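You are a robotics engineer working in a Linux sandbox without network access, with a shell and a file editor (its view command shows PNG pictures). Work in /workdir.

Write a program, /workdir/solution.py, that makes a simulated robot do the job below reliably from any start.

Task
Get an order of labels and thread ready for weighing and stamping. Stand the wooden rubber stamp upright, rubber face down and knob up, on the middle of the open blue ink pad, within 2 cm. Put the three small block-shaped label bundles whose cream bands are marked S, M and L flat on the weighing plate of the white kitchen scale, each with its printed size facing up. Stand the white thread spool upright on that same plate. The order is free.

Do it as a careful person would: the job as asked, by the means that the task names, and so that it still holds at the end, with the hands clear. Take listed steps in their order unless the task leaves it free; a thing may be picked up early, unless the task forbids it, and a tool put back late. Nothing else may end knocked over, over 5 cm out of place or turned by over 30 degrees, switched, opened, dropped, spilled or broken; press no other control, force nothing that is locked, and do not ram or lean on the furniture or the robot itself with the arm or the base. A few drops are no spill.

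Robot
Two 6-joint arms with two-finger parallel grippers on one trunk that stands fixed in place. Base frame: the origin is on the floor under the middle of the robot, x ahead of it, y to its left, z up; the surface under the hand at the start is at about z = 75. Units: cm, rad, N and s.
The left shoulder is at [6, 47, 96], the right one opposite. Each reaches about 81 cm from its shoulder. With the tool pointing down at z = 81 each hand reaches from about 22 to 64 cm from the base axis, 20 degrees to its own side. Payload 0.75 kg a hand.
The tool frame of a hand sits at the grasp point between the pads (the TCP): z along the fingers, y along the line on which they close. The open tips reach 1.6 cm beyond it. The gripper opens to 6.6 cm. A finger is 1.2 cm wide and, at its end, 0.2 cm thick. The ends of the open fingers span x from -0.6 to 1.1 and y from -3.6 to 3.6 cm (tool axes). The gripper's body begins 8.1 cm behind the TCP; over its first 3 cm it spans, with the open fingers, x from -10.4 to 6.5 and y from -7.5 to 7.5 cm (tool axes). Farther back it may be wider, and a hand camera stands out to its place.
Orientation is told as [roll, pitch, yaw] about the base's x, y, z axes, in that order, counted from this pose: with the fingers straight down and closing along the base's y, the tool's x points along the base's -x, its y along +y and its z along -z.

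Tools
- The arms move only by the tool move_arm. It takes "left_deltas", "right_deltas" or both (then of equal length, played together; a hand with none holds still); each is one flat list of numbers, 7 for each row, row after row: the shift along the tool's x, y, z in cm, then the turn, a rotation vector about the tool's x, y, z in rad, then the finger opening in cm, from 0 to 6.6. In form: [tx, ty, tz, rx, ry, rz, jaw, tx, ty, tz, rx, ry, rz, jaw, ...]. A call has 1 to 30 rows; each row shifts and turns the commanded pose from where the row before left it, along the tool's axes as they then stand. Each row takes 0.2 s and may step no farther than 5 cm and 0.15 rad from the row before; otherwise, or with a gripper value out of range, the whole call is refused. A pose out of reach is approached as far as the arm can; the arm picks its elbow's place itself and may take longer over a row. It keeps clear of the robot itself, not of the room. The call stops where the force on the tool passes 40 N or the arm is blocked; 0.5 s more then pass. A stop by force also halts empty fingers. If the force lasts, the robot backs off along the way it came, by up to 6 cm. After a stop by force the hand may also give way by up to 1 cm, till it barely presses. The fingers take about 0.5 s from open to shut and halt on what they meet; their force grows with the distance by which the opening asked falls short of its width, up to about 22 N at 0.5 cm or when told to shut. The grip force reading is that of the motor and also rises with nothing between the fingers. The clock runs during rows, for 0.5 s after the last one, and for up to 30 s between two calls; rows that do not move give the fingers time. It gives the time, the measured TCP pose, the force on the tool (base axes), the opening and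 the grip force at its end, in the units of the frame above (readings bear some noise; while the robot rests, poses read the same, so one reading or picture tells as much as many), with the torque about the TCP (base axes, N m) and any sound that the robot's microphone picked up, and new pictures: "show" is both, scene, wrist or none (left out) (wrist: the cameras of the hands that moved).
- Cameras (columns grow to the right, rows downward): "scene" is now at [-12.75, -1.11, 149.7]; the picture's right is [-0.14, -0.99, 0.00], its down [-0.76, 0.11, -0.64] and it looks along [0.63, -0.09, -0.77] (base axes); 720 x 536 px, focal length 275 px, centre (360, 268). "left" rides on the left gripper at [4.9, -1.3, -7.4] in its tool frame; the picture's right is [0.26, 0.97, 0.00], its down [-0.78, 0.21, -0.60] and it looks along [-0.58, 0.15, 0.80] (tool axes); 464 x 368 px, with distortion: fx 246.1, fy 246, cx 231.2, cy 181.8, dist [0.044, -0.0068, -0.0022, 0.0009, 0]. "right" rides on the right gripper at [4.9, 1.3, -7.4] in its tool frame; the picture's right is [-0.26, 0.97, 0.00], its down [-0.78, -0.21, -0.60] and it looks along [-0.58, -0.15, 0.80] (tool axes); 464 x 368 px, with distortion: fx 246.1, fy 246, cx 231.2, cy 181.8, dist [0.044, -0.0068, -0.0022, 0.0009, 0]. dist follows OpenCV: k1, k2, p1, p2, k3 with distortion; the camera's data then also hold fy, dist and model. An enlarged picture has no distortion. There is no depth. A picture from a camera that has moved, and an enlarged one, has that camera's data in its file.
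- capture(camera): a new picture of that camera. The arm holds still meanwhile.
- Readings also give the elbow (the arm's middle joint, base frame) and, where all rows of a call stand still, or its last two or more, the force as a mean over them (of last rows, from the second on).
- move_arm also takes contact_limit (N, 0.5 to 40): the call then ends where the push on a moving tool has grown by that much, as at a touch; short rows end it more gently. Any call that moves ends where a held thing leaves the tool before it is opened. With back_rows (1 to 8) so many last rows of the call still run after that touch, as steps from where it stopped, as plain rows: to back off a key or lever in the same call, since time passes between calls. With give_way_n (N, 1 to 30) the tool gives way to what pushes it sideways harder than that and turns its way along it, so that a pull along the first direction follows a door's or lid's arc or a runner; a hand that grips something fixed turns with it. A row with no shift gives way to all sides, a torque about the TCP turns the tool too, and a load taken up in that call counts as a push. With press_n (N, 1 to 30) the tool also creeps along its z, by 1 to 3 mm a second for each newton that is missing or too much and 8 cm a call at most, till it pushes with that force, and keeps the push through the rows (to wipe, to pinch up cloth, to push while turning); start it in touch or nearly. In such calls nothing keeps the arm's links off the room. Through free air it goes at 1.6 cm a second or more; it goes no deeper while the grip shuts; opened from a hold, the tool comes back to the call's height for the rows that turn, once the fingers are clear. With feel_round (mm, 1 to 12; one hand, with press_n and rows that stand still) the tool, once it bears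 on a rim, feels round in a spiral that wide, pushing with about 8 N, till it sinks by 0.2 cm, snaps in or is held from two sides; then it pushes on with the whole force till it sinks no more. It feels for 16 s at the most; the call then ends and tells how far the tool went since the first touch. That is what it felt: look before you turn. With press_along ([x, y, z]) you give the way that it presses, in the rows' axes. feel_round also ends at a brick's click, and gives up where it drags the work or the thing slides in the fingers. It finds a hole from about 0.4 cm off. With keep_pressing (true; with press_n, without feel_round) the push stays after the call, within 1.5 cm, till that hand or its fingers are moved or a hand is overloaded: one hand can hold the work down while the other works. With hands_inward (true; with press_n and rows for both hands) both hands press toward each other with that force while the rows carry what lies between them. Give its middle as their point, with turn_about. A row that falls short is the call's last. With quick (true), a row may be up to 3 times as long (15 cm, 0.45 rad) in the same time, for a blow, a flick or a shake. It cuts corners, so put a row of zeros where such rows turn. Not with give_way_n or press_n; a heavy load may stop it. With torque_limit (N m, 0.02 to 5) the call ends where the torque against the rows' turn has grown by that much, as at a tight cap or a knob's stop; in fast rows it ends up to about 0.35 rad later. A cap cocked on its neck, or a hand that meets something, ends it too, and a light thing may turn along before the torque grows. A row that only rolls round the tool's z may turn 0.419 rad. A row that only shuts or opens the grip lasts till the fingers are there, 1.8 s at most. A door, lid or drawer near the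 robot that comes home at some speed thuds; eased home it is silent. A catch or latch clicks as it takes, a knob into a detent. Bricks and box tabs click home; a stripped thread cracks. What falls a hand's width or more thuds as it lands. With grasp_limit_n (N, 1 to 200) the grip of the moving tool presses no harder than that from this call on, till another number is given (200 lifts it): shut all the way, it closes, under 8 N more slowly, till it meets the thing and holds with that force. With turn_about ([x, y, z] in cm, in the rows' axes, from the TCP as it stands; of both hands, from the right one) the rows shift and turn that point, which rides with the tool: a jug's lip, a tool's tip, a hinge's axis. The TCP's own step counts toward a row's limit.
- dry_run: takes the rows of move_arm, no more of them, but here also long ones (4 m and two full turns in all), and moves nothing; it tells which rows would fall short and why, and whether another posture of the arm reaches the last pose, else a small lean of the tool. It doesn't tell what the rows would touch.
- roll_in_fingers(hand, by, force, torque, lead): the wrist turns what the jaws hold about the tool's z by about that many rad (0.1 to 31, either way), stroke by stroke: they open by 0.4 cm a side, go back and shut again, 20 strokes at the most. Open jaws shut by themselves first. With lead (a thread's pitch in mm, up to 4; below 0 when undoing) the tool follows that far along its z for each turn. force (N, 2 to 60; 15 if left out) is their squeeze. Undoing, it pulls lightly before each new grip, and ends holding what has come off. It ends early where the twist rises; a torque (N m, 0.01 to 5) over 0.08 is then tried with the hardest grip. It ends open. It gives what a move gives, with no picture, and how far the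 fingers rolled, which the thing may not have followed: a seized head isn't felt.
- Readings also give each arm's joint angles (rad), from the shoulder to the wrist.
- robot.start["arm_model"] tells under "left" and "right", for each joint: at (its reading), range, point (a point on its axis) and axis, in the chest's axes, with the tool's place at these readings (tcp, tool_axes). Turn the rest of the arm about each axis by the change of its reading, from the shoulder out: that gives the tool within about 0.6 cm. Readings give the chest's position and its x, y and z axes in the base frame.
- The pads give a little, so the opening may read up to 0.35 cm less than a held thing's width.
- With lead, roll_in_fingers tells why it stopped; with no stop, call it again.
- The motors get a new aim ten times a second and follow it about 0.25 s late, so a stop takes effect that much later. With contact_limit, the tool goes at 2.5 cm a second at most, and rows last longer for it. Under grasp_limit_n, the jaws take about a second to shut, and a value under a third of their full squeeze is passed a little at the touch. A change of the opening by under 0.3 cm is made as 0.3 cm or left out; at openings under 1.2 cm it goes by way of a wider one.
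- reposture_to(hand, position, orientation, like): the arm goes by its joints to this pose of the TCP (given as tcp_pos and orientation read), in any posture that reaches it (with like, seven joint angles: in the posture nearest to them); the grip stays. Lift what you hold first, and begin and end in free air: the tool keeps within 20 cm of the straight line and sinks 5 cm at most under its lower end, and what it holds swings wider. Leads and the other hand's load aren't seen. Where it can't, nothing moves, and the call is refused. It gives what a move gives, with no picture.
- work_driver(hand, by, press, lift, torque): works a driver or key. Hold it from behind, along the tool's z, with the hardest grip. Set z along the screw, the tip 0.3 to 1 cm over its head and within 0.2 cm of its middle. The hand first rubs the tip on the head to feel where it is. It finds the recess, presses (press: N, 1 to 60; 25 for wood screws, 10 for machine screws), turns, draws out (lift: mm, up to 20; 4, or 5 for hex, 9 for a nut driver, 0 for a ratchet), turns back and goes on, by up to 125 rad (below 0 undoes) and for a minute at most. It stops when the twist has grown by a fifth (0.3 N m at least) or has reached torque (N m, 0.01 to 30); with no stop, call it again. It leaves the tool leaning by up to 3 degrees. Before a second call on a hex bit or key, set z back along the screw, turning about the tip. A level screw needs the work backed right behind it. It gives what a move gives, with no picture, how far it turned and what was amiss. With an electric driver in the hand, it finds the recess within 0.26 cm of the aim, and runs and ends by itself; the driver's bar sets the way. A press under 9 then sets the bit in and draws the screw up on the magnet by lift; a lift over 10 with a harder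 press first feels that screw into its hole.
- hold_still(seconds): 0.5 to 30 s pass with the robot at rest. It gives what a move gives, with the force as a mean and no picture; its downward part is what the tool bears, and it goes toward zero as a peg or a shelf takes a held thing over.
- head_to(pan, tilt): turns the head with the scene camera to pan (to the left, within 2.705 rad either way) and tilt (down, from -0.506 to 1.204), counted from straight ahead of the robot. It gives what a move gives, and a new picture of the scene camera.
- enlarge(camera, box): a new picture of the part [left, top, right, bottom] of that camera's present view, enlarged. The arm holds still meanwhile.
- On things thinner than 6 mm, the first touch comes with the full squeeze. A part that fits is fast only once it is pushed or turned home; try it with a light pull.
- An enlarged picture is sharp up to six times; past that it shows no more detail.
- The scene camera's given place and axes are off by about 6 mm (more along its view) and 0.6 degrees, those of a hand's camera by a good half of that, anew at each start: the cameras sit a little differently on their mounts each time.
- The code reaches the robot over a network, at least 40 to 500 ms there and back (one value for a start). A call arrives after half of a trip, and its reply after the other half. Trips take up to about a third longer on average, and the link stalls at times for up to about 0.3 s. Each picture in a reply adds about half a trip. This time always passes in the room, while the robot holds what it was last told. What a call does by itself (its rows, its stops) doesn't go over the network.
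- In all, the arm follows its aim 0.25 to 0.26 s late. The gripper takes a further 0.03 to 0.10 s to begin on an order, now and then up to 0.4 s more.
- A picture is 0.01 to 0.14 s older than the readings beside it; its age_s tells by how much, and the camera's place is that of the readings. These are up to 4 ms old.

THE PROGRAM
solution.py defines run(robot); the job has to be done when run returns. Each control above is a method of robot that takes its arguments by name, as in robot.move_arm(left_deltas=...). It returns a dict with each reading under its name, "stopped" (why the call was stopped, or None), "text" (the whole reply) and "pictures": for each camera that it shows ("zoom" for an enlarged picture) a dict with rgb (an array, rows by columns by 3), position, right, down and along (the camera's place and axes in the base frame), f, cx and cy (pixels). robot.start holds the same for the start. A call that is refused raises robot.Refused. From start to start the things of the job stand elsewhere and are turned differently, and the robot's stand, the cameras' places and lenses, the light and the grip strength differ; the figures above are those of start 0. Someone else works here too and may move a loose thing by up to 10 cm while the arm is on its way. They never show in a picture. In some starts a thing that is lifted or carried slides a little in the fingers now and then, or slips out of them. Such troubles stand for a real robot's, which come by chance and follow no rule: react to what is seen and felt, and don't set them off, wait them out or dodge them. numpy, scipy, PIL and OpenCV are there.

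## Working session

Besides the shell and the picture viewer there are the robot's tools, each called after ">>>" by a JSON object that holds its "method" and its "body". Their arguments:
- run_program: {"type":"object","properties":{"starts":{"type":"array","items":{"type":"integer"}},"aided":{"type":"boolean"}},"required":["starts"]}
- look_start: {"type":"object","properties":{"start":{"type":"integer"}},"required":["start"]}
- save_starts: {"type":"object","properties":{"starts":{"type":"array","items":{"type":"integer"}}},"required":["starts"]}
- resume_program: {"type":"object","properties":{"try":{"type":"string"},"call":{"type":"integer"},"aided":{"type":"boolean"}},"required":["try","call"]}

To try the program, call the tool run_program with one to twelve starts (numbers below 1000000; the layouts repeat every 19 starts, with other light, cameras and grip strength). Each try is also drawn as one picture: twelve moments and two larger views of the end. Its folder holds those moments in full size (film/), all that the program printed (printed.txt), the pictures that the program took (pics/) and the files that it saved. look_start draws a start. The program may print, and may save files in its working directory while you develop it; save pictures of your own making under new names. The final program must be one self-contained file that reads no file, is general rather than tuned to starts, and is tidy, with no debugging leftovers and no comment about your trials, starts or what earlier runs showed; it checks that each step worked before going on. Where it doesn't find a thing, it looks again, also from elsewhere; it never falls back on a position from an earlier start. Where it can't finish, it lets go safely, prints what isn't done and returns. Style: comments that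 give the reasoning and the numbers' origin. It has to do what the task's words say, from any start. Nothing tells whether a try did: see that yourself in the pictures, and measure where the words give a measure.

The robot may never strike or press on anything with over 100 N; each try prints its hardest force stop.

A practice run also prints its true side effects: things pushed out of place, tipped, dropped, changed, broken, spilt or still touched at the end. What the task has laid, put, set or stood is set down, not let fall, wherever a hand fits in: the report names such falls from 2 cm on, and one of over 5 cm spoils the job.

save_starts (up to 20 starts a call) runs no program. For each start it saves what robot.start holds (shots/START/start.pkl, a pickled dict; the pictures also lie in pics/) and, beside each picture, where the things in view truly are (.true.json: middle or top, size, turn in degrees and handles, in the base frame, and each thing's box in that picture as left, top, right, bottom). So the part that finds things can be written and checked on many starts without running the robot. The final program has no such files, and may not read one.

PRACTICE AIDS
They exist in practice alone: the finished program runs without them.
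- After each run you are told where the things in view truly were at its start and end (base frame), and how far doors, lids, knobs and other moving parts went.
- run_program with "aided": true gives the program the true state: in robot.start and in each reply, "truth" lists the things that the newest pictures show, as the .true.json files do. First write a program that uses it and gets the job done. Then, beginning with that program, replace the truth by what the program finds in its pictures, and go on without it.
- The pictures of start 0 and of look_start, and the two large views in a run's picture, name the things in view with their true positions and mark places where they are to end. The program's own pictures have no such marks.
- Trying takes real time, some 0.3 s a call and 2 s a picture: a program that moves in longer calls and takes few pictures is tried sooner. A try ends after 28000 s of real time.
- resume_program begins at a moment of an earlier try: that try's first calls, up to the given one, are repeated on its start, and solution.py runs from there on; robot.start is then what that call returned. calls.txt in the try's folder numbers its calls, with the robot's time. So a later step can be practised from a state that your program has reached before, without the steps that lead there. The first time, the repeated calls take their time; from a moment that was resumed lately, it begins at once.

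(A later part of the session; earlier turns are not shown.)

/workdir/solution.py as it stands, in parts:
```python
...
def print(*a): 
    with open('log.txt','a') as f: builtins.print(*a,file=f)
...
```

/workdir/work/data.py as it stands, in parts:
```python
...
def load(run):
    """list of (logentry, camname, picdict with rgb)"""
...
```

```bash
cd /workdir; ls -la . work work/src runs; cat work/build.sh; cat work/src/10_base.py work/src/20_shapes.py
```

```text
.:
total 32
drwxr-xr-x  7 agent agent 4096 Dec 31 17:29 .
drwxr-xr-x 22 root  root  4096 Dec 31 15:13 ..
drwxr-xr-x  2 agent agent 4096 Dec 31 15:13 pics
drwxr-xr-x  8 agent agent 4096 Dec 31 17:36 runs
drwxr-xr-x 21 agent agent 4096 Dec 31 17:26 shots
-rw-r--r--  1 agent agent 4021 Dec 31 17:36 solution.py
drwxr-xr-x  3 agent agent 4096 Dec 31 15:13 start0
drwxr-xr-x  3 agent agent 4096 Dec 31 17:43 work

runs:
total 32
drwxr-xr-x 8 agent agent 4096 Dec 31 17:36 .
drwxr-xr-x 7 agent agent 4096 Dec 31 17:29 ..
drwxr-xr-x 4 agent agent 4096 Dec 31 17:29 002_start0
drwxr-xr-x 4 agent agent 4096 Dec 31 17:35 003_start0
drwxr-xr-x 4 agent agent 4096 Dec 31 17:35 003_start1
drwxr-xr-x 4 agent agent 4096 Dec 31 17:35 003_start13
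drwxr-xr-x 4 agent agent 4096 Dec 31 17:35 003_start4
drwxr-xr-x 4 agent agent 4096 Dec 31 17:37 004_start8

work:
total 13420
drwxr-xr-x 3 agent agent    4096 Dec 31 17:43 .
drwxr-xr-x 7 agent agent    4096 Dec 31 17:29 ..
-rw-r--r-- 1 agent agent 1743900 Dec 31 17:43 a.png
-rw-r--r-- 1 agent agent 1343998 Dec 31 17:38 b.png
-rwxr-xr-x 1 agent agent     172 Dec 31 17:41 build.sh
-rw-r--r-- 1 agent agent    1793 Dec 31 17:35 data.py
-rw-r--r-- 1 agent agent     519 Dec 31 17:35 m1.py
-rw-r--r-- 1 agent agent    1444 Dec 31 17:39 m2.py
-rw-r--r-- 1 agent agent     662 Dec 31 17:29 mont.py
-rw-r--r-- 1 agent agent    2413 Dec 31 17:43 mount.pkl
-rw-r--r-- 1 agent agent    1811 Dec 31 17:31 poseerr.py
-rw-r--r-- 1 agent agent    1933 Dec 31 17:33 probe_lib.py
-rw-r--r-- 1 agent agent 3323665 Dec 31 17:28 scenes0.png
-rw-r--r-- 1 agent agent 3093118 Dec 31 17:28 scenes1.png
-rw-r--r-- 1 agent agent 3758803 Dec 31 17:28 scenes2.png
-rw-r--r-- 1 agent agent   18241 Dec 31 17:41 sol.py
drwxr-xr-x 2 agent agent    4096 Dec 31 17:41 src
-rw-r--r-- 1 agent agent    1783 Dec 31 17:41 t1.py
-rw-r--r-- 1 agent agent    2422 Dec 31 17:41 t2.py
-rw-r--r-- 1 agent agent    3060 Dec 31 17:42 t3.py
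-rw-r--r-- 1 agent agent    2820 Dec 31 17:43 t4.py
-rw-r--r-- 1 agent agent  382719 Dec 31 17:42 true_poses.pkl

work/src:
total 32
drwxr-xr-x 2 agent agent 4096 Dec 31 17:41 .
drwxr-xr-x 3 agent agent 4096 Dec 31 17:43 ..
-rw-r--r-- 1 agent agent 1831 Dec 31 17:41 10_base.py
-rw-r--r-- 1 agent agent 7010 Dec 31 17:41 20_shapes.py
-rw-r--r-- 1 agent agent 9400 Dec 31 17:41 30_view.py
#!/bin/bash
# final: work/sol.py ; with a dev wrapper: solution.py
cd /workdir; cat work/src/*.py > work/sol.py
if [ -n "$1" ]; then cat work/sol.py "$@" > solution.py; fi
"""Stand the stamp on the ink pad; put bundles S, M and L and the spool on the scale.

The program goes round one loop: look at the table with the head camera, choose a
thing that is not yet where it belongs, move it, look again.  It ends when a look
shows everything in place.  So a thing that was shifted, has slipped or fell over
needs no special bookkeeping: the next look finds it as it lies.

Units are cm, rad and N.  A pose is a 4 x 4 matrix into the robot's base frame.
"""
import itertools
import math

import cv2
import numpy as np
from scipy.interpolate import PchipInterpolator, splev, splprep
from scipy.spatial.transform import Rotation

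TABLE = 75.0                       # height of the table top (robot's description)
DEG = math.pi / 180
X, Y, Z = np.eye(3)


# ---------------------------------------------------------------- poses

def pose_at(place=(0, 0, 0), axes=np.eye(3)):
    pose = np.eye(4)
    pose[:3, :3], pose[:3, 3] = axes, place
    return pose


def turn(vector):
    """The matrix of a rotation vector."""
    return cv2.Rodrigues(np.asarray(vector, float))[0]


def turn_vector(axes):
    return Rotation.from_matrix(axes).as_rotvec()


def apply(pose, points):
    return np.asarray(points) @ pose[:3, :3].T + pose[:3, 3]


def inverse(pose):
    return pose_at(-pose[:3, :3].T @ pose[:3, 3], pose[:3, :3].T)


def shifted(pose, by):
    return pose_at(pose[:3, 3] + by, pose[:3, :3])


def unit(vectors):
    return vectors / (np.linalg.norm(vectors, axis=-1, keepdims=True) + 1e-9)


def distance(a, b):
    """Between two poses, along the table."""
    return float(np.linalg.norm(a[:2, 3] - b[:2, 3]))


def angle_between(a, b):
    return math.acos(np.clip((np.trace(a[:3, :3].T @ b[:3, :3]) - 1) / 2, -1, 1))


def wrapped(angle):
    return (angle + math.pi) % (2 * math.pi) - math.pi


# ---------------------------------------------------------------- the things' shapes

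class Shape:
    """A solid of boxes and a turned part, with the edges that a camera sees of it.

    Its origin is the middle of its bounding box; z is up when it stands properly.
    """

    def __init__(self, size):
        self.size = np.array(size, float)
        self.radius = float(np.linalg.norm(self.size)) / 2
        self.boxes, self.profile = [], None
        self.lines = np.zeros((0, 6))          # creases and print: point, direction
        self.skin = np.zeros((0, 2, 6))        # curved surface: neighbouring (point, normal) pairs
        self.spacing = self.radius / 16        # of the edge points

    def add_line(self, corners, closed=False):
        corners = np.array(corners, float)
        if closed:
            corners = np.vstack([corners, corners[:1]])
        steps = np.diff(corners, axis=0)
        run = np.r_[0, np.cumsum(np.linalg.norm(steps, axis=1))]
        count = max(2, round(run[-1] / self.spacing))
        at = (np.arange(count) + 0.5) * run[-1] / count
        leg = np.searchsorted(run, at) - 1
        way = unit(steps[leg])
        self.lines = np.vstack([self.lines, np.c_[corners[leg] + way * (at - run[leg])[:, None], way]])

    def add_rectangle(self, middle, length, width):
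        self.add_line(middle + np.array([[1, 1, 0], [-1, 1, 0], [-1, -1, 0], [1, -1, 0]])
                      * [length / 2, width / 2, 0], closed=True)

    def add_circle(self, middle, radius):
        a = np.linspace(0, 2 * math.pi, 60, endpoint=False)
        self.add_line(middle + radius * np.c_[np.cos(a), np.sin(a), 0 * a], closed=True)

    def add_skin(self, strips):
        strips = np.array(strips)
        pairs = np.stack([strips[:, :-1], strips[:, 1:]], axis=2)
        self.skin = np.vstack([self.skin, pairs.reshape(-1, 2, 6)])

    def add_box(self, middle, size, rounding=0.0, corner=0.0):
        """Sharp edges show as lines; rounded ones only where they bound the outline."""
        middle, half = np.array(middle, float), np.array(size) / 2
        self.boxes.append((middle, half - 0.3 * np.array([corner, corner, 0]) - 0.3 * rounding))
        for along, (a, b), sa, sb in itertools.product(range(3), [(1, 2)], (-1, 1), (-1, 1)):
            u, v, w = np.eye(3)[[along, (along + a) % 3, (along + b) % 3]]
            edge = middle + (sa * v + sb * w) * (half - rounding)
            reach = half[along] - max(rounding, corner)
            if not rounding:
                self.add_line([edge - reach * u, edge + reach * u])
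            elif reach > 0:
                arc = np.linspace(0, math.pi / 2, 4)
                normals = np.outer(np.cos(arc), sa * v) + np.outer(np.sin(arc), sb * w)
                self.add_skin([np.c_[edge + t * u + rounding * normals, normals]
                               for t in np.linspace(-reach, reach, 2 + round(2 * reach / self.spacing))])

    def add_turned(self, heights, radii):
        """A body of revolution about z through these points of its profile."""
        curve = PchipInterpolator(heights, radii)
        z = np.linspace(heights[0], heights[-1], 200)
        self.profile = (z, curve(z))
        run = np.r_[0, np.cumsum(np.hypot(np.diff(z), np.diff(curve(z))))]
        a = np.linspace(0, 2 * math.pi, 41)
        out = np.c_[np.cos(a), np.sin(a), 0 * a]
        rings = np.array([np.c_[curve(height) * out + height * Z, unit(out - curve(height, 1) * Z)]
                          for height in np.interp(np.arange(0.1, run[-1], self.spacing), run, z)])
        self.add_skin(rings)
        self.add_skin(rings.swapaxes(0, 1))

    def contains(self, points, skin=0.04):
        inside = np.zeros(points.shape[:-1], bool)
        for middle, half in self.boxes:
            inside |= (np.abs(points - middle) < half - skin).all(-1)
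        if self.profile is not None:
            radius = np.interp(points[..., 2], *self.profile, left=0, right=0)
            inside |= np.hypot(points[..., 0], points[..., 1]) < radius - skin
        return inside

    def edges(self, pose, eye):
        """Points and directions, in the base frame, of the edges seen from eye."""
        eye = apply(inverse(pose), eye)
        # A curved surface has its outline where it turns from facing the eye to facing away.
        facing = ((eye - self.skin[..., :3]) * self.skin[..., 3:]).sum(-1)
        turning = facing[:, 0] * facing[:, 1] < 0
        share = np.abs(facing[turning, ::-1]) / np.abs(facing[turning]).sum(1, keepdims=True)
        outline = (self.skin[turning] * share[..., None]).sum(1)
        outline[:, 3:] = unit(np.cross(outline[:, 3:], eye - outline[:, :3]))
        _, spread = np.unique(np.floor(outline[:, :3] / self.spacing) @ [1e4, 1e2, 1], return_index=True)
        edges = np.vstack([self.lines, outline[spread]])
        steps = 0.12 * 1.4 ** np.arange(13)                          # up to 7 cm toward the eye
        rays = edges[:, None, :3] + unit(eye - edges[:, :3])[:, None] * steps[:, None]
        edges = edges[~self.contains(rays).any(1)]
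        return apply(pose, edges[:, :3]), edges[:, 3:] @ pose[:3, :3].T


# All sizes below are the things' own, as measured on enlarged pictures of them.

def make_bundle():
    shape = Shape([4.8, 2.24, 1.36])
    shape.add_box([0, 0, 0], shape.size)
    for x in (-BAND / 2, BAND / 2):
        shape.add_line(np.array([[0, 1, 1], [0, -1, 1], [0, -1, -1], [0, 1, -1]]) * shape.size / 2
                       + x * X, closed=True)
    return shape


def make_spool():
    shape = Shape([2.8, 2.8, 4.3])
    shape.add_turned([-2.15, -1.86, -1.85, 1.85, 1.86, 2.15], [1.4, 1.4, 1.25, 1.25, 1.4, 1.4])
    for end in (-1, 1):
        shape.add_circle(2.15 * end * Z, 1.4)
        shape.add_circle(1.86 * end * Z, 1.4)
        shape.add_circle(2.15 * end * Z, 0.35)
    return shape


def make_stamp():
    shape = Shape([6.2, 3.2, 7.8])
    shape.add_box([0, 0, -2.8], [6.2, 3.2, 1.4], rounding=0.25)      # the block over the rubber
    shape.add_turned([-2.1, -0.4, 1.4, 2.2, 3.1, 3.5, 3.9], [0.87, 0.72, 1.45, 1.58, 1.35, 0.9, 0.0])
    return shape


def make_pad():
    shape = Shape([11.0, 7.2, 1.15])
    shape.add_box([0, 0, -0.1], [11.0, 7.2, 0.95], rounding=0.2)
    shape.add_rectangle(0.55 * Z, 9.8, 6.0)                          # the felt
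    return shape


def make_scale():
    """x points from the display to the back."""
    shape = Shape([22.0, 17.0, 1.8])
    shape.add_box([0, 0, 0.65], [22.0, 17.0, 0.5], rounding=0.24, corner=2.2)
    shape.add_rectangle([-8.5, 0, 0.9], 2.4, 6.0)                    # the display
    shape.add_circle([-8.6, -5.5, 1.1], 0.88)                        # the tare button
    return shape


BAND = 2.56                        # length of a bundle's cream band
PLATE_MIDDLE = np.array([1.8, 0, 0.9])     # the weighing area on the scale, behind the display
PLATE_HALF = np.array([7.0, 7.3])
BUNDLE, SPOOL, STAMP, PAD, SCALE = make_bundle(), make_spool(), make_stamp(), make_pad(), make_scale()
```

```bash
cd /workdir; cat work/src/30_view.py; cat work/probe_lib.py work/data.py; cat solution.py | tail -80
```

```text
# ---------------------------------------------------------------- fitting shapes to pictures

def edge_tensor(rgb):
    """Per pixel, the colour gradient's products xx, xy, yy.

    The root of the brightness makes edges in the dark count like those in the light.
    """
    image = cv2.GaussianBlur(np.sqrt(rgb.astype(np.float32) / 255), (0, 0), 0.8)
    gx = cv2.Sobel(image, cv2.CV_32F, 1, 0, scale=1 / 8)
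    gy = cv2.Sobel(image, cv2.CV_32F, 0, 1, scale=1 / 8)
    return np.dstack([(gx * gx).mean(2), (gx * gy).mean(2), (gy * gy).mean(2)])


def edge_strength(tensor, nx, ny):
    """How much steeper the picture is along the normal (nx, ny) than across it."""
    along = tensor[..., 0] * nx * nx + 2 * tensor[..., 1] * nx * ny + tensor[..., 2] * ny * ny
    across = tensor[..., 0] + tensor[..., 2] - along
    return np.maximum(np.sqrt(np.abs(along)) - 2 * np.sqrt(np.abs(across)), 0)


def saturated(strength):
    """0 to 1, so that faint and glaring edges count alike; 0.008 is twice the cameras' grain."""
    return strength ** 2 / (strength ** 2 + 0.008 ** 2)


def sample(image, pixels):
    grid = pixels.astype(np.float32).reshape(-1, pixels.shape[-2], 2)
    values = cv2.remap(image, grid[..., 0], grid[..., 1], cv2.INTER_LINEAR)
    return values.reshape(pixels.shape[:-1] + image.shape[2:])


class View:
    """A picture without distortion, and where it was taken from."""

    def __init__(self, picture):
        self.rgb = np.ascontiguousarray(picture["rgb"], np.uint8)
        self.f = float(picture["f"])
        self.centre = np.array([picture["cx"], picture["cy"]]) - 0.5
        if "dist" in picture:
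            lens = np.array([[self.f, 0, self.centre[0]], [0, self.f, self.centre[1]], [0, 0, 1]])
            self.rgb = cv2.undistort(self.rgb, lens, np.array(picture["dist"], float))
        axes = np.array([picture["right"], picture["down"], picture["along"]]).T
        self.pose = pose_at(picture["position"], Rotation.from_matrix(axes).as_matrix())
        self.tensor = edge_tensor(self.rgb)
        self.clear = np.zeros(self.rgb.shape[:2], np.uint8)      # 1 where nothing is known to hide things
        self.clear[2:-2, 2:-2] = 1

    @property
    def eye(self):
        return self.pose[:3, 3]

    def local(self, points):
        return (np.asarray(points) - self.eye) @ self.pose[:3, :3]

    def project(self, points):
        local = self.local(points)
        return local[..., :2] / np.maximum(local[..., 2:], 0.1) * self.f + self.centre

    def at_height(self, pixel, z):
        ray = self.pose[:3, :3] @ np.r_[(np.asarray(pixel) - self.centre) / self.f, 1]
        return self.eye + ray * (z - self.eye[2]) / min(ray[2], -1e-3)

    def pixels_per_cm(self, point):
        return self.f / max(self.local(point)[2], 1.0)

    def shows(self, points):
        return sample(self.clear, self.project(np.atleast_2d(points))) > 0

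    def hide(self, points, grow=2):
        """Mark the convex outline of these points as blocked."""
        hull = cv2.convexHull(np.clip(self.project(points), -5000, 5000).astype(np.int32))
        cv2.fillConvexPoly(self.clear, hull, 0)
        cv2.polylines(self.clear, [hull], True, 0, 2 * grow)

    def colours(self, points):
        return sample(self.rgb, self.project(points)).astype(float)

    def outline(self, parts):
        """The edges of (shape, pose) parts that are in view: points, pixels, pixel normals."""
        points, ways = map(np.vstack, zip(*(shape.edges(pose, self.eye) for shape, pose in parts)))
        pixels = self.project(points)
        along = unit(self.project(points + 0.05 * ways) - pixels)
        return points, pixels, np.c_[-along[:, 1], along[:, 0]]

    def match(self, parts, reach):
        """Seek each edge point up to reach pixels along its normal.

        Returns the points in view, their normals, offsets to the edge and its clearness.
        """
        points, pixels, normals = self.outline(parts)
        seen = sample(self.clear, pixels) > 0 if len(points) else np.zeros(0, bool)
        points, pixels, normals = points[seen], pixels[seen], normals[seen]
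        if not len(points):
            return points, normals, np.zeros(0), np.zeros(0)
        steps = np.arange(-reach - 1, reach + 2)
        probes = pixels[:, None] + normals[:, None] * steps[:, None]
        strength = edge_strength(sample(self.tensor, probes), normals[:, :1], normals[:, 1:])
        before, here, after = strength[:, :-2], strength[:, 1:-1], strength[:, 2:]
        peaks = here * (here >= before) * (here > after) * sample(self.clear, probes[:, 1:-1])
        merit = (saturated(peaks) + 4 * peaks) * np.exp(-0.7 * (steps[1:-1] / reach) ** 2)
        best = np.arange(len(points)), merit.argmax(1)
        bend = np.minimum(before[best] + after[best] - 2 * here[best], -1e-6)
        offsets = steps[1:-1][best[1]] + np.clip((before[best] - after[best]) / (2 * bend), -0.5, 0.5)
        return points, normals, offsets, saturated(peaks[best])

    def refine(self, parts, pivot, freedom, reaches=(6, 4, 3, 2, 2)):
        """The rigid motion that lays the parts' edges on the picture's (Gauss-Newton).

        freedom: how far the parts may plausibly be off in x, y, z and about x, y, z at pivot.
        """
        state = np.zeros(6)
        stiffness = np.diag(1 / np.maximum(freedom, 1e-4) ** 2)
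        motion = np.eye(4)
        for reach in reaches:
            points, normals, offsets, clearness = self.match([(s, motion @ p) for s, p in parts], reach)
            if len(points) < 8:
                break
            local = self.local(points)
            slant = -(normals * local[:, :2]).sum(1) / local[:, 2]
            pull = (np.c_[normals, slant] * self.f / local[:, 2:]) @ self.pose[:3, :3].T
            rows = np.c_[pull, np.cross(points - pivot - state[:3], pull)]
            step = np.zeros(6)
            for _ in range(3):
                # Neighbouring points share their errors, so each counts as 2 pixels off.
                weights = clearness / (1 + ((offsets - rows @ step) / (0.35 * reach)) ** 2) ** 2 / 4
                step = np.linalg.solve(rows.T * weights @ rows + stiffness,
                                       rows.T * weights @ offsets - stiffness @ state)
            state += step
            motion = pose_at(pivot + state[:3], turn(state[3:])) @ pose_at(-np.asarray(pivot))
        return motion

    def agreement(self, shape, pose):
        """The share of the shape's edges, of those in view, that the picture has too."""
        _, _, offsets, clearness = self.match([(shape, pose)], 2)
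        in_all = len(shape.edges(pose, self.eye)[0])
        return float((clearness * np.exp(-(offsets / 2) ** 2)).sum() / max(len(offsets), 0.5 * in_all, 1))

    def candidates(self, shape, poses, window, keep):
        """Slide each pose up to window cm over the picture; return the keep best results.

        The picture is shrunk till the shape's radius is 24 pixels: there 10 degrees of
        turn move its corners by no more than the 2 pixels to which edges are widened.
        """
        middle = poses[0][:3, 3]
        shrink = min(24 / (shape.radius * self.pixels_per_cm(middle)), 1.0)
        play = max(2, round(window * self.pixels_per_cm(middle) * shrink))
        half = play + 48
        corner = self.project(middle) - half / shrink
        warp = np.c_[np.eye(2), -corner] * shrink
        smooth = cv2.GaussianBlur(self.rgb, (0, 0), 0.4 / shrink)
        tensor = edge_tensor(cv2.warpAffine(smooth, warp, (2 * half, 2 * half), borderMode=cv2.BORDER_REPLICATE))
        blocked = cv2.warpAffine(self.clear, warp, (2 * half, 2 * half)) == 0
        maps = []
        for a in np.arange(12) * math.pi / 12:
            response = saturated(edge_strength(tensor, math.cos(a), math.sin(a)) / 1.5)
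            response[blocked] = 0.25                                  # neither for nor against
            maps.append(cv2.GaussianBlur(cv2.dilate(response, np.ones((2, 2))), (0, 0), 0.9))
        found = []
        for pose in poses:
            _, pixels, normals = self.outline([(shape, pose)])
            cells = np.clip(np.rint((pixels - corner) * shrink + 0.5).astype(int), play, 2 * half - play - 1)
            bins = np.rint(np.arctan2(normals[:, 1], normals[:, 0]) * 12 / math.pi).astype(int) % 12
            total = sum(maps[b][v - play:v + play + 1, u - play:u + play + 1]
                        for (u, v), b in zip(cells[::2], bins[::2])) / len(cells[::2])
            for _ in range(2):
                _, merit, _, (u, v) = cv2.minMaxLoc(total)
                place = self.at_height(self.project(pose[:3, 3]) + (np.array([u, v]) - play) / shrink, pose[2, 3])
                found.append((merit, pose_at(place, pose[:3, :3])))
                cv2.circle(total, (u, v), 12, 0, -1)
        return [pose for _, pose in sorted(found, key=lambda item: -item[0])[:keep]]

    def locate(self, shape, poses, window, freedom, keep=4):
        """(agreement, pose) of the best fits near these poses, the best first."""
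        first = max(6, round(shape.radius * self.pixels_per_cm(poses[0][:3, 3]) / 12))
        fits = [self.refine([(shape, pose)], pose[:3, 3], freedom, (first, first * 2 // 3, 4, 3, 2, 2)) @ pose
                for pose in self.candidates(shape, poses, window, keep)]
        return sorted(((self.agreement(shape, pose), pose) for pose in fits), key=lambda item: -item[0])

import numpy as np, pickle, math
from scipy.spatial.transform import Rotation as Rot
np.set_printoptions(precision=2,suppress=True,linewidth=170)
R0=np.diag([-1.,1,-1])
LOG=[]
def keep(r,tag=''):
    d={k:v for k,v in r.items() if k not in('text','pictures','arm_model')}
    d['tag']=tag
    d['pictures']={c:{k:v for k,v in p.items() if k!='rgb'} for c,p in r.get('pictures',{}).items()}
    LOG.append(d); return r
def proj(p,X):
    d=np.array(X,float)-p['position']; z=d@p['along']
    return p['cx']+p['f']*(d@p['right'])/z, p['cy']+p['f']*(d@p['down'])/z
def tool(yaw,lean=0):
    return Rot.from_euler('ZY',[yaw,-lean],degrees=True).as_matrix()@R0
class Arm:
    def __init__(s,robot,side):
        s.robot=robot;s.side=side;s.read(robot.start);s.ap=s.p.copy();s.aR=s.R.copy();s.jaw=6.6
    def read(s,r):
        s.p=np.array(r[s.side+'_tcp_pos']);s.R=Rot.from_euler('xyz',r[s.side+'_orientation']).as_matrix()@R0
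        s.F=np.array(r[s.side+'_contact_force']);s.gap=r[s.side+'_finger_gap'];s.q=np.array(r[s.side+'_joint angles'])
    def go(s,p=None,R=None,jaw=None,step=3.0,tag='',nmin=1,**k):
        p=s.ap if p is None else np.array(p,float);R=s.aR if R is None else R
        if jaw is not None:s.jaw=jaw
        rv=Rot.from_matrix(s.aR.T@R).as_rotvec()
        n=max(nmin,math.ceil(np.linalg.norm(p-s.ap)/step),math.ceil(np.linalg.norm(rv)/0.12))
        n=min(n,30)
        rows=[];c=s.aR
        for i in range(n):
            rows+=[*(c.T@(p-s.ap)/n),*(rv/n),s.jaw];c=c@Rot.from_rotvec(rv/n).as_matrix()
        r=keep(s.robot.move_arm(**{s.side+'_deltas':[float(v) for v in rows]},**k),tag)
        s.ap=p;s.aR=R;s.read(r)
        LOG[-1]['aim']=(s.side,p,R)
        print(s.side,tag,'t',r['time_s'],'aim',p,'err',s.p-p,'rot',np.degrees(Rot.from_matrix(s.R@R.T).as_rotvec()),'F',s.F,'gap',s.gap,r[s.side+'_gripper_force'],'q',s.q,r['stopped'])
        return r
def save(): pickle.dump(LOG,open('log.pkl','wb'))
import pickle,json,glob,numpy as np,cv2,os
np.set_printoptions(precision=2,suppress=True,linewidth=170)
def load(run):
    """list of (logentry, camname, picdict with rgb)"""
    LOG=pickle.load(open(f'{run}/log.pkl','rb'))
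    files=sorted(glob.glob(f'{run}/pics/*.png'))
    metas=[(f,json.load(open(f[:-4]+'.json'))) for f in files]
    out=[];used=set()
    for e in LOG:
        for c,p in e['pictures'].items():
            for f,m in metas:
                if f not in used and f.endswith(f'_{c}.png') and np.allclose(m['position'],p['position'],atol=.011) and abs(m['cx']-p['cx'])<.11 and abs(m['cy']-p['cy'])<.11:
                    used.add(f);q=dict(p);q['rgb']=cv2.imread(f)[...,::-1].copy();q['file']=f;out.append((e,c,q));break
    return out,LOG
def truth(LOG):
    T={}
    for t in LOG[0]['truth']: T.setdefault(t['name'],[]).append(t)
    return T
def proj(p,X):
    R=np.array([p['right'],p['down'],p['along']]).T
    c=(np.asarray(X,float).reshape(-1,3)-p['position'])@R
    K=np.array([[p['f'],0,p['cx']],[0,p.get('fy',p['f']),p['cy']],[0,0,1]])
    return cv2.projectPoints(c,np.zeros(3),np.zeros(3),K,np.array(p.get('dist',np.zeros(5)),float))[0][:,0]
def rect(p,c,yaw,w,h,s):
    a,b=np.meshgrid((np.arange(int(w*s))+.5)/s-w/2,-((np.arange(int(h*s))+.5)/s-h/2))
    y=np.radians(yaw)
    X=np.stack([c[0]+a*np.cos(y)-b*np.sin(y),c[1]+a*np.sin(y)+b*np.cos(y),c[2]+0*a],-1)
    uv=proj(p,X).reshape(*a.shape,2).astype(np.float32)
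    return cv2.remap(p['rgb'],uv[...,0]-.5,uv[...,1]-.5,cv2.INTER_CUBIC)
def grid(im,s,w,h,st=1):
    im=im.copy()
    for k in range(-int(w/2),int(w/2)+1,st):
        for l in range(-int(h/2),int(h/2)+1,st):
            cv2.drawMarker(im,(int((k+w/2)*s),int((l+h/2)*s)),(255,0,0) if k or l else (0,255,0),cv2.MARKER_CROSS,5)
    return im
import numpy as np, pickle, math
from scipy.spatial.transform import Rotation as Rot
np.set_printoptions(precision=2,suppress=True,linewidth=170)
R0=np.diag([-1.,1,-1])
LOG=[]
def keep(r,tag=''):
    d={k:v for k,v in r.items() if k not in('text','pictures','arm_model')}
    d['tag']=tag
    d['pictures']={c:{k:v for k,v in p.items() if k!='rgb'} for c,p in r.get('pictures',{}).items()}
    LOG.append(d); return r
def proj(p,X):
    d=np.array(X,float)-p['position']; z=d@p['along']
    return p['cx']+p['f']*(d@p['right'])/z, p['cy']+p['f']*(d@p['down'])/z
def tool(yaw,lean=0):
    return Rot.from_euler('ZY',[yaw,-lean],degrees=True).as_matrix()@R0
class Arm:
    def __init__(s,robot,side):
        s.robot=robot;s.side=side;s.read(robot.start);s.ap=s.p.copy();s.aR=s.R.copy();s.jaw=6.6
    def read(s,r):
        s.p=np.array(r[s.side+'_tcp_pos']);s.R=Rot.from_euler('xyz',r[s.side+'_orientation']).as_matrix()@R0
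        s.F=np.array(r[s.side+'_contact_force']);s.gap=r[s.side+'_finger_gap'];s.q=np.array(r[s.side+'_joint angles'])
    def go(s,p=None,R=None,jaw=None,step=3.0,tag='',nmin=1,**k):
        p=s.ap if p is None else np.array(p,float);R=s.aR if R is None else R
        if jaw is not None:s.jaw=jaw
        rv=Rot.from_matrix(s.aR.T@R).as_rotvec()
        n=max(nmin,math.ceil(np.linalg.norm(p-s.ap)/step),math.ceil(np.linalg.norm(rv)/0.12))
        n=min(n,30)
        rows=[];c=s.aR
        for i in range(n):
            rows+=[*(c.T@(p-s.ap)/n),*(rv/n),s.jaw];c=c@Rot.from_rotvec(rv/n).as_matrix()
        r=keep(s.robot.move_arm(**{s.side+'_deltas':[float(v) for v in rows]},**k),tag)
        s.ap=p;s.aR=R;s.read(r)
        LOG[-1]['aim']=(s.side,p,R)
        print(s.side,tag,'t',r['time_s'],'aim',p,'err',s.p-p,'rot',np.degrees(Rot.from_matrix(s.R@R.T).as_rotvec()),'F',s.F,'gap',s.gap,r[s.side+'_gripper_force'],'q',s.q,r['stopped'])
        return r
def save(): pickle.dump(LOG,open('log.pkl','wb'))
import builtins
def print(*a): 
    with open('log.txt','a') as f: builtins.print(*a,file=f)
def run(robot):
    T=robot.start['truth']; keep(robot.start,'start')
    get=lambda n:[t for t in T if t['name']==n]
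    L,R=Arm(robot,'left'),Arm(robot,'right')
    def zoom(cam,p,X,w,tag):
        u,v=proj(p,X)
        keep(robot.enlarge(camera=cam,box=[int(u-w),int(v-w*.75),int(u+w),int(v+w*.75)]),tag)
    L.go([28,45,100],tool(0),step=4.5)
    # the hand against the white scale and seen from the side
    r=keep(robot.head_to(pan=0.0,tilt=0.75));p=r['pictures']['scene']
    sp=get('thread spool')[0]['centre'];st=get('rubber stamp')[0]['centre']
    zoom('scene',p,sp,45,'spool');zoom('scene',p,st,45,'stamp')
    for yaw,lean in[(0,0),(90,0),(0,-50)]:
        R.go([30,-12,112],tool(yaw,lean));zoom('scene',p,R.p+[0,0,7],70,'hand')
    sc=np.array(get('kitchen scale pan')[0]['top'])
    R.go([sc[0]-8,sc[1]-5,90],tool(30,0))
    R.go([sc[0]-5,sc[1]-3,81.5],tool(30,0))
    for j in[6.6,4.5,2.2,0.6]:
        R.go(jaw=j,nmin=3,tag='jaw',show='wrist')
    R.go([sc[0]-5,sc[1]-3,90],jaw=3)
    # touch the table
    R.go([33,-30,90],tool(30,0));R.go([33,-30,78.5])
    R.go([33,-30,77.0],step=.5,tag='pre')
    r=R.go([33,-30,74],step=.5,contact_limit=4,tag='touch',show='both');print(r['text'])
    R.go(nmin=2,tag='still')
    R.go(R.ap+[0,0,.5],tag='up.5');R.go(R.ap+[0,0,.5],tag='up.5');R.go(R.ap+[0,0,1],tag='up1');R.go(R.ap+[0,0,1],tag='up1');R.go(R.ap+[0,0,5],tag='up5')
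    R.go(R.ap+[0,0,-4],tag='down4')
    r=R.go(R.ap+[0,0,-6],step=1,contact_limit=3,tag='touch',show='both');print(r['text'])
    R.go(R.ap+[0,0,8],tag='up8')
    R.go([28,-45,100],tool(0),step=4.5)
    # side views of the stamp and the spool
    for c,y,tag in[(st,-90,'stamp'),(st,-10,'stamp'),(sp,-70,'spool')]:
        Rr=tool(y,35);d=Rr@np.array([-.58,.15,.8])
        L.go(np.array(c)-Rr@[4.9,-1.3,-7.4]-d*21+[0,0,12],Rr)
        r=L.go(np.array(c)-Rr@[4.9,-1.3,-7.4]-d*21,tag=tag,show='wrist')
        keep(robot.enlarge(camera='left',box=[131,102,331,262]),tag)
        L.go(L.ap+[0,0,12])
    save()
```

View /workdir/start0/pics/000_scene.png

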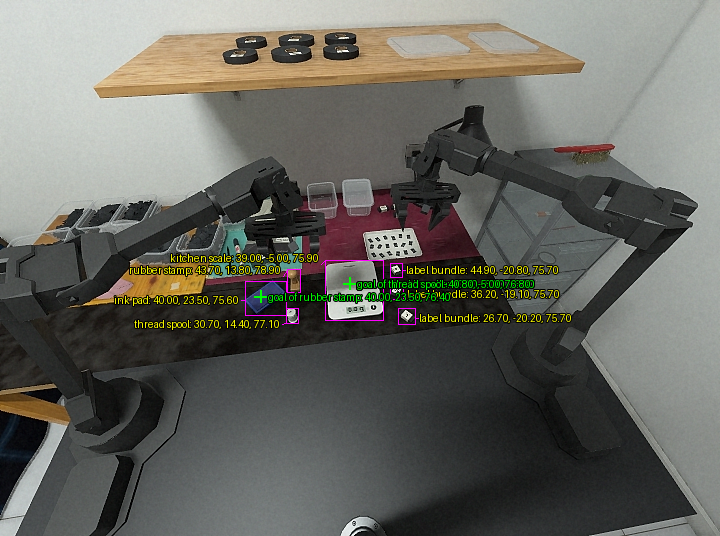

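```bash
cd /workdir; python3 - <<'E'
import pickle,json,numpy as np
s=pickle.load(open('shots/0/start.pkl','rb'))
print([k for k in s])
print(json.dumps(s['arm_model'])[:2500])
for k in s:
    if k not in('text','pictures','arm_model'): print(k,s[k])
print({k:(v if k!='rgb' else v.shape) for k,v in s['pictures']['left'].items()})
for i in range(19):
    T=json.load(open(sorted(__import__('glob').glob(f'shots/{i}/pics/*scene.true.json'))[0]))
    if i==0: print(str(T)[:2500])
E
cat runs/004_start8/log.txt | cut -c1-200 | head -30
```

```text
['stopped', 'text', 'time_s', 'left_tcp_pos', 'left_orientation', 'left_contact_force', 'left_torque', 'left_finger_gap', 'left_gripper_force', 'left_joint angles', 'left_elbow', 'right_tcp_pos', 'right_orientation', 'right_contact_force', 'right_torque', 'right_finger_gap', 'right_gripper_force', 'right_joint angles', 'right_elbow', 'chest position', 'chest axes', 'head pan, tilt', 'pictures', 'arm_model']
{"left": {"at": [1.05924, 0.318, 0.0, 1.15611, -0.00087, 1.68093, 1.05715], "range": [[-3.05433, 3.05433], [-1.81514, 1.22173], [0.0, 0.0], [0.03491, 3.10669], [-3.05433, 3.05433], [-1.8326, 2.19911], [-3.05433, 3.05433]], "point": [[6.0, 47.0, -4.81], [6.0, 47.0, 0.0], [6.0, 47.0, 0.0], [13.36, 33.89, 26.63], [23.11, 16.53, 28.56], [27.98, 7.85, 29.53], [27.92, 7.98, 19.06]], "axis": [[0.0, 0.0, -1.0], [0.872, 0.4895, 0.0], [0.0, 0.0, 0.0], [0.872, 0.4895, 0.0], [-0.4873, 0.8679, -0.0965], [0.8719, 0.4896, 0.0008], [0.0059, -0.0122, 0.9999]], "slides": [false, false, false, false, false, false, false], "tcp": [27.87, 8.1, 9.56], "tool_axes": [[-1.0, 0.0012, 0.0051], [0.0013, 0.9999, 0.0122], [-0.0051, 0.0122, -0.9999]]}, "right": {"at": [0.70808, 0.12444, 0.0, 1.4584, -0.00192, 1.57027, 0.70668], "range": [[-3.05433, 3.05433], [-1.81514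, 1.22173], [0.0, 0.0], [0.03491, 3.10669], [-3.05433, 3.05433], [-1.8326, 2.19911], [-3.05433, 3.05433]], "point": [[6.0, -47.0, -4.8], [6.0, -47.0, 0.0], [6.0, -47.0, 0.0], [13.32, -40.73, 29.03], [28.51, -27.73, 28.79], [36.1, -21.22, 28.67], [36.02, -21.32, 18.19]], "axis": [[0.0, 0.0, 1.0], [-0.6504, 0.7596, 0.0], [0.0, 0.0, 0.0], [-0.6504, 0.7596, 0.0], [0.7595, 0.6504, -0.012], [-0.6504, 0.7596, -0.0019], [-0.0075, -0.0089, -0.9999]], "slides": [false, false, false, false, false, false, false], "tcp": [35.96, -21.4, 8.69], "tool_axes": [[-1.0, -0.0006, 0.0067], [-0.0007, 1.0, -0.0089], [-0.0067, -0.0089, -0.9999]]}}
stopped None
time_s 0.0
left_tcp_pos [27.88, 8.08, 105.58]
left_orientation [0.012, 0.005, -0.002]
left_contact_force [-0.4, -0.3, -0.8]
left_torque [-0.01, -0.02, -0.03]
left_finger_gap 6.59
left_gripper_force 0.1
left_joint angles [1.059, 0.318, 0.0, 1.155, 0.0, 1.681, 1.058]
left_elbow [13.41, 33.89, 122.59]
right_tcp_pos [35.96, -21.41, 104.68]
right_orientation [-0.009, 0.007, 0.0]
right_contact_force [-0.3, 0.3, 0.3]
right_torque [0.03, -0.04, 0.02]
right_finger_gap 6.59
right_gripper_force 0.0
right_joint angles [0.709, 0.124, 0.0, 1.459, -0.002, 1.571, 0.707]
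right_elbow [13.3, -40.7, 125.0]
chest position [-0.01, 0.01, 96.0]
chest axes [[1.0, -0.0002, 0.0], [0.0002, 1.0, 0.0], [0.0, 0.0, 1.0]]
head pan, tilt [-0.14, 0.881]
{'position': array([ 23.11,   6.74, 112.97]), 'right': array([-0.2531,  0.9673,  0.0145]), 'down': array([0.7787, 0.1949, 0.5964]), 'along': array([ 0.5741,  0.1623, -0.8026]), 'f': 246.1, 'cx': 231.2, 'cy': 181.8, 'fy': 246.0, 'dist': array([ 0.044 , -0.0068, -0.0022,  0.0009,  0.    ]), 'model': 'radial', 'age_s': 0.045, 'rgb': (368, 464, 3)}
{'time_s': 0.0, 'things': [{'name': 'rubber stamp', 'centre': [43.7, 13.8, 78.9], 'size': [6.2, 3.2, 7.8], 'yaw': 0.0, 'tilt': 0, 'foot_top_z': [75.0, 82.8], 'handles': [[43.7, 13.8, 81.1]], 'box': [287, 269, 300, 292]}, {'name': 'ink pad', 'centre': [40.0, 23.5, 75.6], 'size': [11.0, 7.2, 1.2], 'yaw': 129.0, 'tilt': 0, 'foot_top_z': [75.0, 76.1], 'box': [245, 281, 286, 315]}, {'name': 'label bundle', 'centre': [44.9, -20.8, 75.7], 'size': [4.8, 2.2, 1.4], 'yaw': 15.0, 'tilt': 0, 'foot_top_z': [75.0, 76.3], 'box': [390, 263, 402, 277]}, {'name': 'kitchen scale pan', 'top': [40.8, -5.0, 76.8], 'size': [14.6, 14.0], 'yaw': -90.0}, {'name': 'label bundle', 'centre': [36.2, -19.1, 75.7], 'size': [4.8, 2.2, 1.4], 'yaw': 143.0, 'tilt': 0, 'foot_top_z': [75.0, 76.3], 'box': [390, 284, 403, 299]}, {'name': 'label bundle', 'centre': [26.7, -20.2, 75.7], 'size': [4.8, 2.2, 1.4], 'yaw': 40.0, 'tilt': 0, 'foot_top_z': [75.0, 76.3], 'box': [398, 308, 415, 324]}, {'name': 'thread spool', 'centre': [30.7, 14.4, 77.1], 'size': [2.8, 2.8, 4.3], 'yaw': 78.0, 'tilt': 0, 'foot_top_z': [75.0, 79.3], 'box': [286, 308, 298, 323]}, {'name': 'kitchen scale tare button', 'centre': [30.4, -10.5, 76.9], 'handles': [[30.4, -10.5, 77.1]], 'moves': 'slides', 'axis': [0.0, 0.0, -1.0], 'now': -0.0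, 'shut_open': [0.0, 0.2]}, {'name': 'kitchen scale', 'centre': [39.0, -5.0, 75.9], 'size': [17.0, 22.0, 1.8], 'yaw': -90.0, 'tilt': 0, 'foot_top_z': [75.0, 76.8], 'box': [325, 260, 383, 320]}, {'name': 'size label', 'centre': [53.1, -23.5, 74.9], 'size': [2.2, 1.4, 0.1], 'yaw': -16.0, 'tilt': 0, 'foot_top_z': [74.9, 75.0]}, {'name': 'size label', 'centre': [53.1, -17.5, 74.9], 'size': [2.2, 1.4, 0.1], 'yaw': 26.0, 'tilt': 0, 'foot_top_z': [74.9, 75.0]}, {'name': 'size label', 'centre': [53.6, -20.4, 74.9], 'size': [2.2, 1.4, 0.1], 'yaw': 21.0, 'tilt': 0, 'foot_top_z': [74.9, 75.0]}, {'name': 'size label', 'centre': [53.2, -26.5, 74.9], 'size': [2.2, 1.4, 0.1], 'yaw': 0.0, 'tilt': 0, 'foot_top_z': [74.9, 75.0]}, {'name': 'size label', 'centre': [53.7, -14.5, 74.9], 'size': [2.2, 1.4, 0.1], 'yaw': 19.0, 'tilt': 0, 'foot_top_z': [74.9, 75.0]}, {'name': 'size label', 'centre': [53.8, -29.5, 74.9], 'size': [2.2, 1.4, 0.1], 'yaw': 20.0, 'tilt': 0, 'foot_top_z': [74.9, 75.0]}, {'name': 'size label', 'centre': [57.5, -20.4, 74.9], 'size': [2.2, 1.4, 0.1], 'yaw': -2.0, 'tilt': 0, 'foot_top_z': [74.9, 75.0]}]}
left  t 2.7 aim [ 28.  45. 100.] err [-0.04 -0.2  -0.31] rot [-0.63  0.8  -0.17] F [11.2 -1.2  4. ] gap 6.61 0.1 q [ 0.09 -0.43  0.    2.2   0.01  1.38  0.08] None
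right  t 7.4 aim [ 30. -12. 112.] err [ 0.02 -0.27  0.16] rot [ 0.   -0.29  0.11] F [-12.1 -17.  -14.2] gap 6.61 0.0 q [ 0.97  0.26  0.    1.02 -0.    1.86  0.96] None
right  t 11.7 aim [ 30. -12. 112.] err [-0.13 -0.11  0.22] rot [-0.11 -0.23 -0.1 ] F [-2.2 -3.2 -0.6] gap 6.61 0.1 q [ 0.97  0.26  0.    1.01 -0.    1.87 -0.6 ] None
right  t 14.1 aim [ 30. -12. 112.] err [-0.22 -0.2   0.1 ] rot [ 28.58 -29.62  61.89] F [-16.2 -22.  -17.4] gap 6.61 0.0 q [ 0.94  0.47  0.    0.71  0.09  2.19 -0.2 ] None
right  t 17.3 aim [ 32.8 -15.   90. ] err [ 4.02 17.13  6.84] rot [ 28.52 -29.37  62.  ] F [1.2 2.7 6.3] gap 6.61 0.1 q [ 0.93  0.41  0.    1.45  0.41  0.68 -0.96] None
right  t 18.9 aim [ 35.8 -13.   81.5] err [ 1.74 22.78 10.04] rot [ 28.44 -28.79  61.71] F [-13.6 -21.7  -0.9] gap 6.61 0.0 q [ 1.    0.71  0.    1.12  0.33  0.7  -0.83] None
right jaw t 20.4 aim [ 35.8 -13.   81.5] err [ 1.73 22.91 10.11] rot [ 28.56 -28.87  61.77] F [-11.8 -20.7  -2.1] gap 6.61 0.1 q [ 1.    0.71  0.    1.11  0.33  0.7  -0.83] None
right jaw t 22.3 aim [ 35.8 -13.   81.5] err [ 1.73 22.94 10.08] rot [ 28.56 -28.87  61.77] F [-12.5 -19.8  -1.3] gap 4.48 0.2 q [ 1.    0.72  0.    1.11  0.33  0.7  -0.83] None
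right jaw t 24.2 aim [ 35.8 -13.   81.5] err [ 1.77 22.96 10.07] rot [ 28.56 -28.87  61.77] F [ -7.5 -11.8   0.6] gap 2.2 0.1 q [ 1.    0.72  0.    1.11  0.33  0.7  -0.83] None
right jaw t 26.4 aim [ 35.8 -13.   81.5] err [ 1.76 22.97 10.06] rot [ 28.56 -28.87  61.77] F [ -8.7 -13.1  -0.6] gap 0.61 0.1 q [ 1.    0.72  0.    1.11  0.33  0.7  -0.83] None
right  t 28.1 aim [ 35.8 -13.   90. ] err [ 0.46 18.35  6.38] rot [ 27.82 -27.63  61.38] F [13.  19.7 -0.3] gap 3.0 0.1 q [ 0.97  0.51  0.    1.29  0.33  0.75 -0.84] None
right  t 30.2 aim [ 33. -30.  90.] err [17.36 26.32  4.2 ] rot [ 28.49 -28.75  61.21] F [-19.1 -14.4  -1.7] gap 3.0 0.0 q [ 0.65  0.64  0.    1.16  0.55  0.87 -1.24] None
right  t 31.9 aim [ 33.  -30.   78.5] err [19.32 33.13  6.68] rot [ 28.63 -28.75  61.2 ] F [-23.9 -20.8   1.6] gap 3.0 0.0 q [ 0.72  1.    0.    0.79  0.5   0.85 -1.16] None
right pre t 33.3 aim [ 33. -30.  77.] err [19.65 34.12  6.96] rot [ 28.6  -28.8   61.18] F [-26.  -23.4   2.1] gap 3.0 0.1 q [ 0.73  1.07  0.    0.69  0.49  0.87 -1.13] None
right touch t 35.5 aim [ 33. -30.  74.] err [20.03 35.86  7.73] rot [ 28.61 -28.76  61.15] F [-25.5 -22.9   3.6] gap 3.0 0.0 q [ 0.74  1.23  0.    0.45  0.45  0.93 -1.06] None
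time_s: 35.5
left_tcp_pos: [27.86, 45.0, 99.68]
left_orientation: [-0.016, 0.005, 0.002]
left_contact_force: [1.5, -0.7, -0.2]
left_torque: [0.01, 0.06, 0.0]
left_finger_gap: 6.61
left_gripper_force: 0.0
left_joint angles: [0.077, -0.438, 0.0, 2.211, 0.017, 1.374, 0.073]
left_elbow: [-1.3, 47.61, 125.68]
right_tcp_pos: [53.03, 5.86, 81.73]
right_orientation: [-0.229, -0.639, 1.711]
right_contact_force: [-25.5, -22.9, 3.6]
right_torque: [0.29, -0.12, -0.11]
right_finger_gap: 3.0
right_gripper_force: 0.0
```

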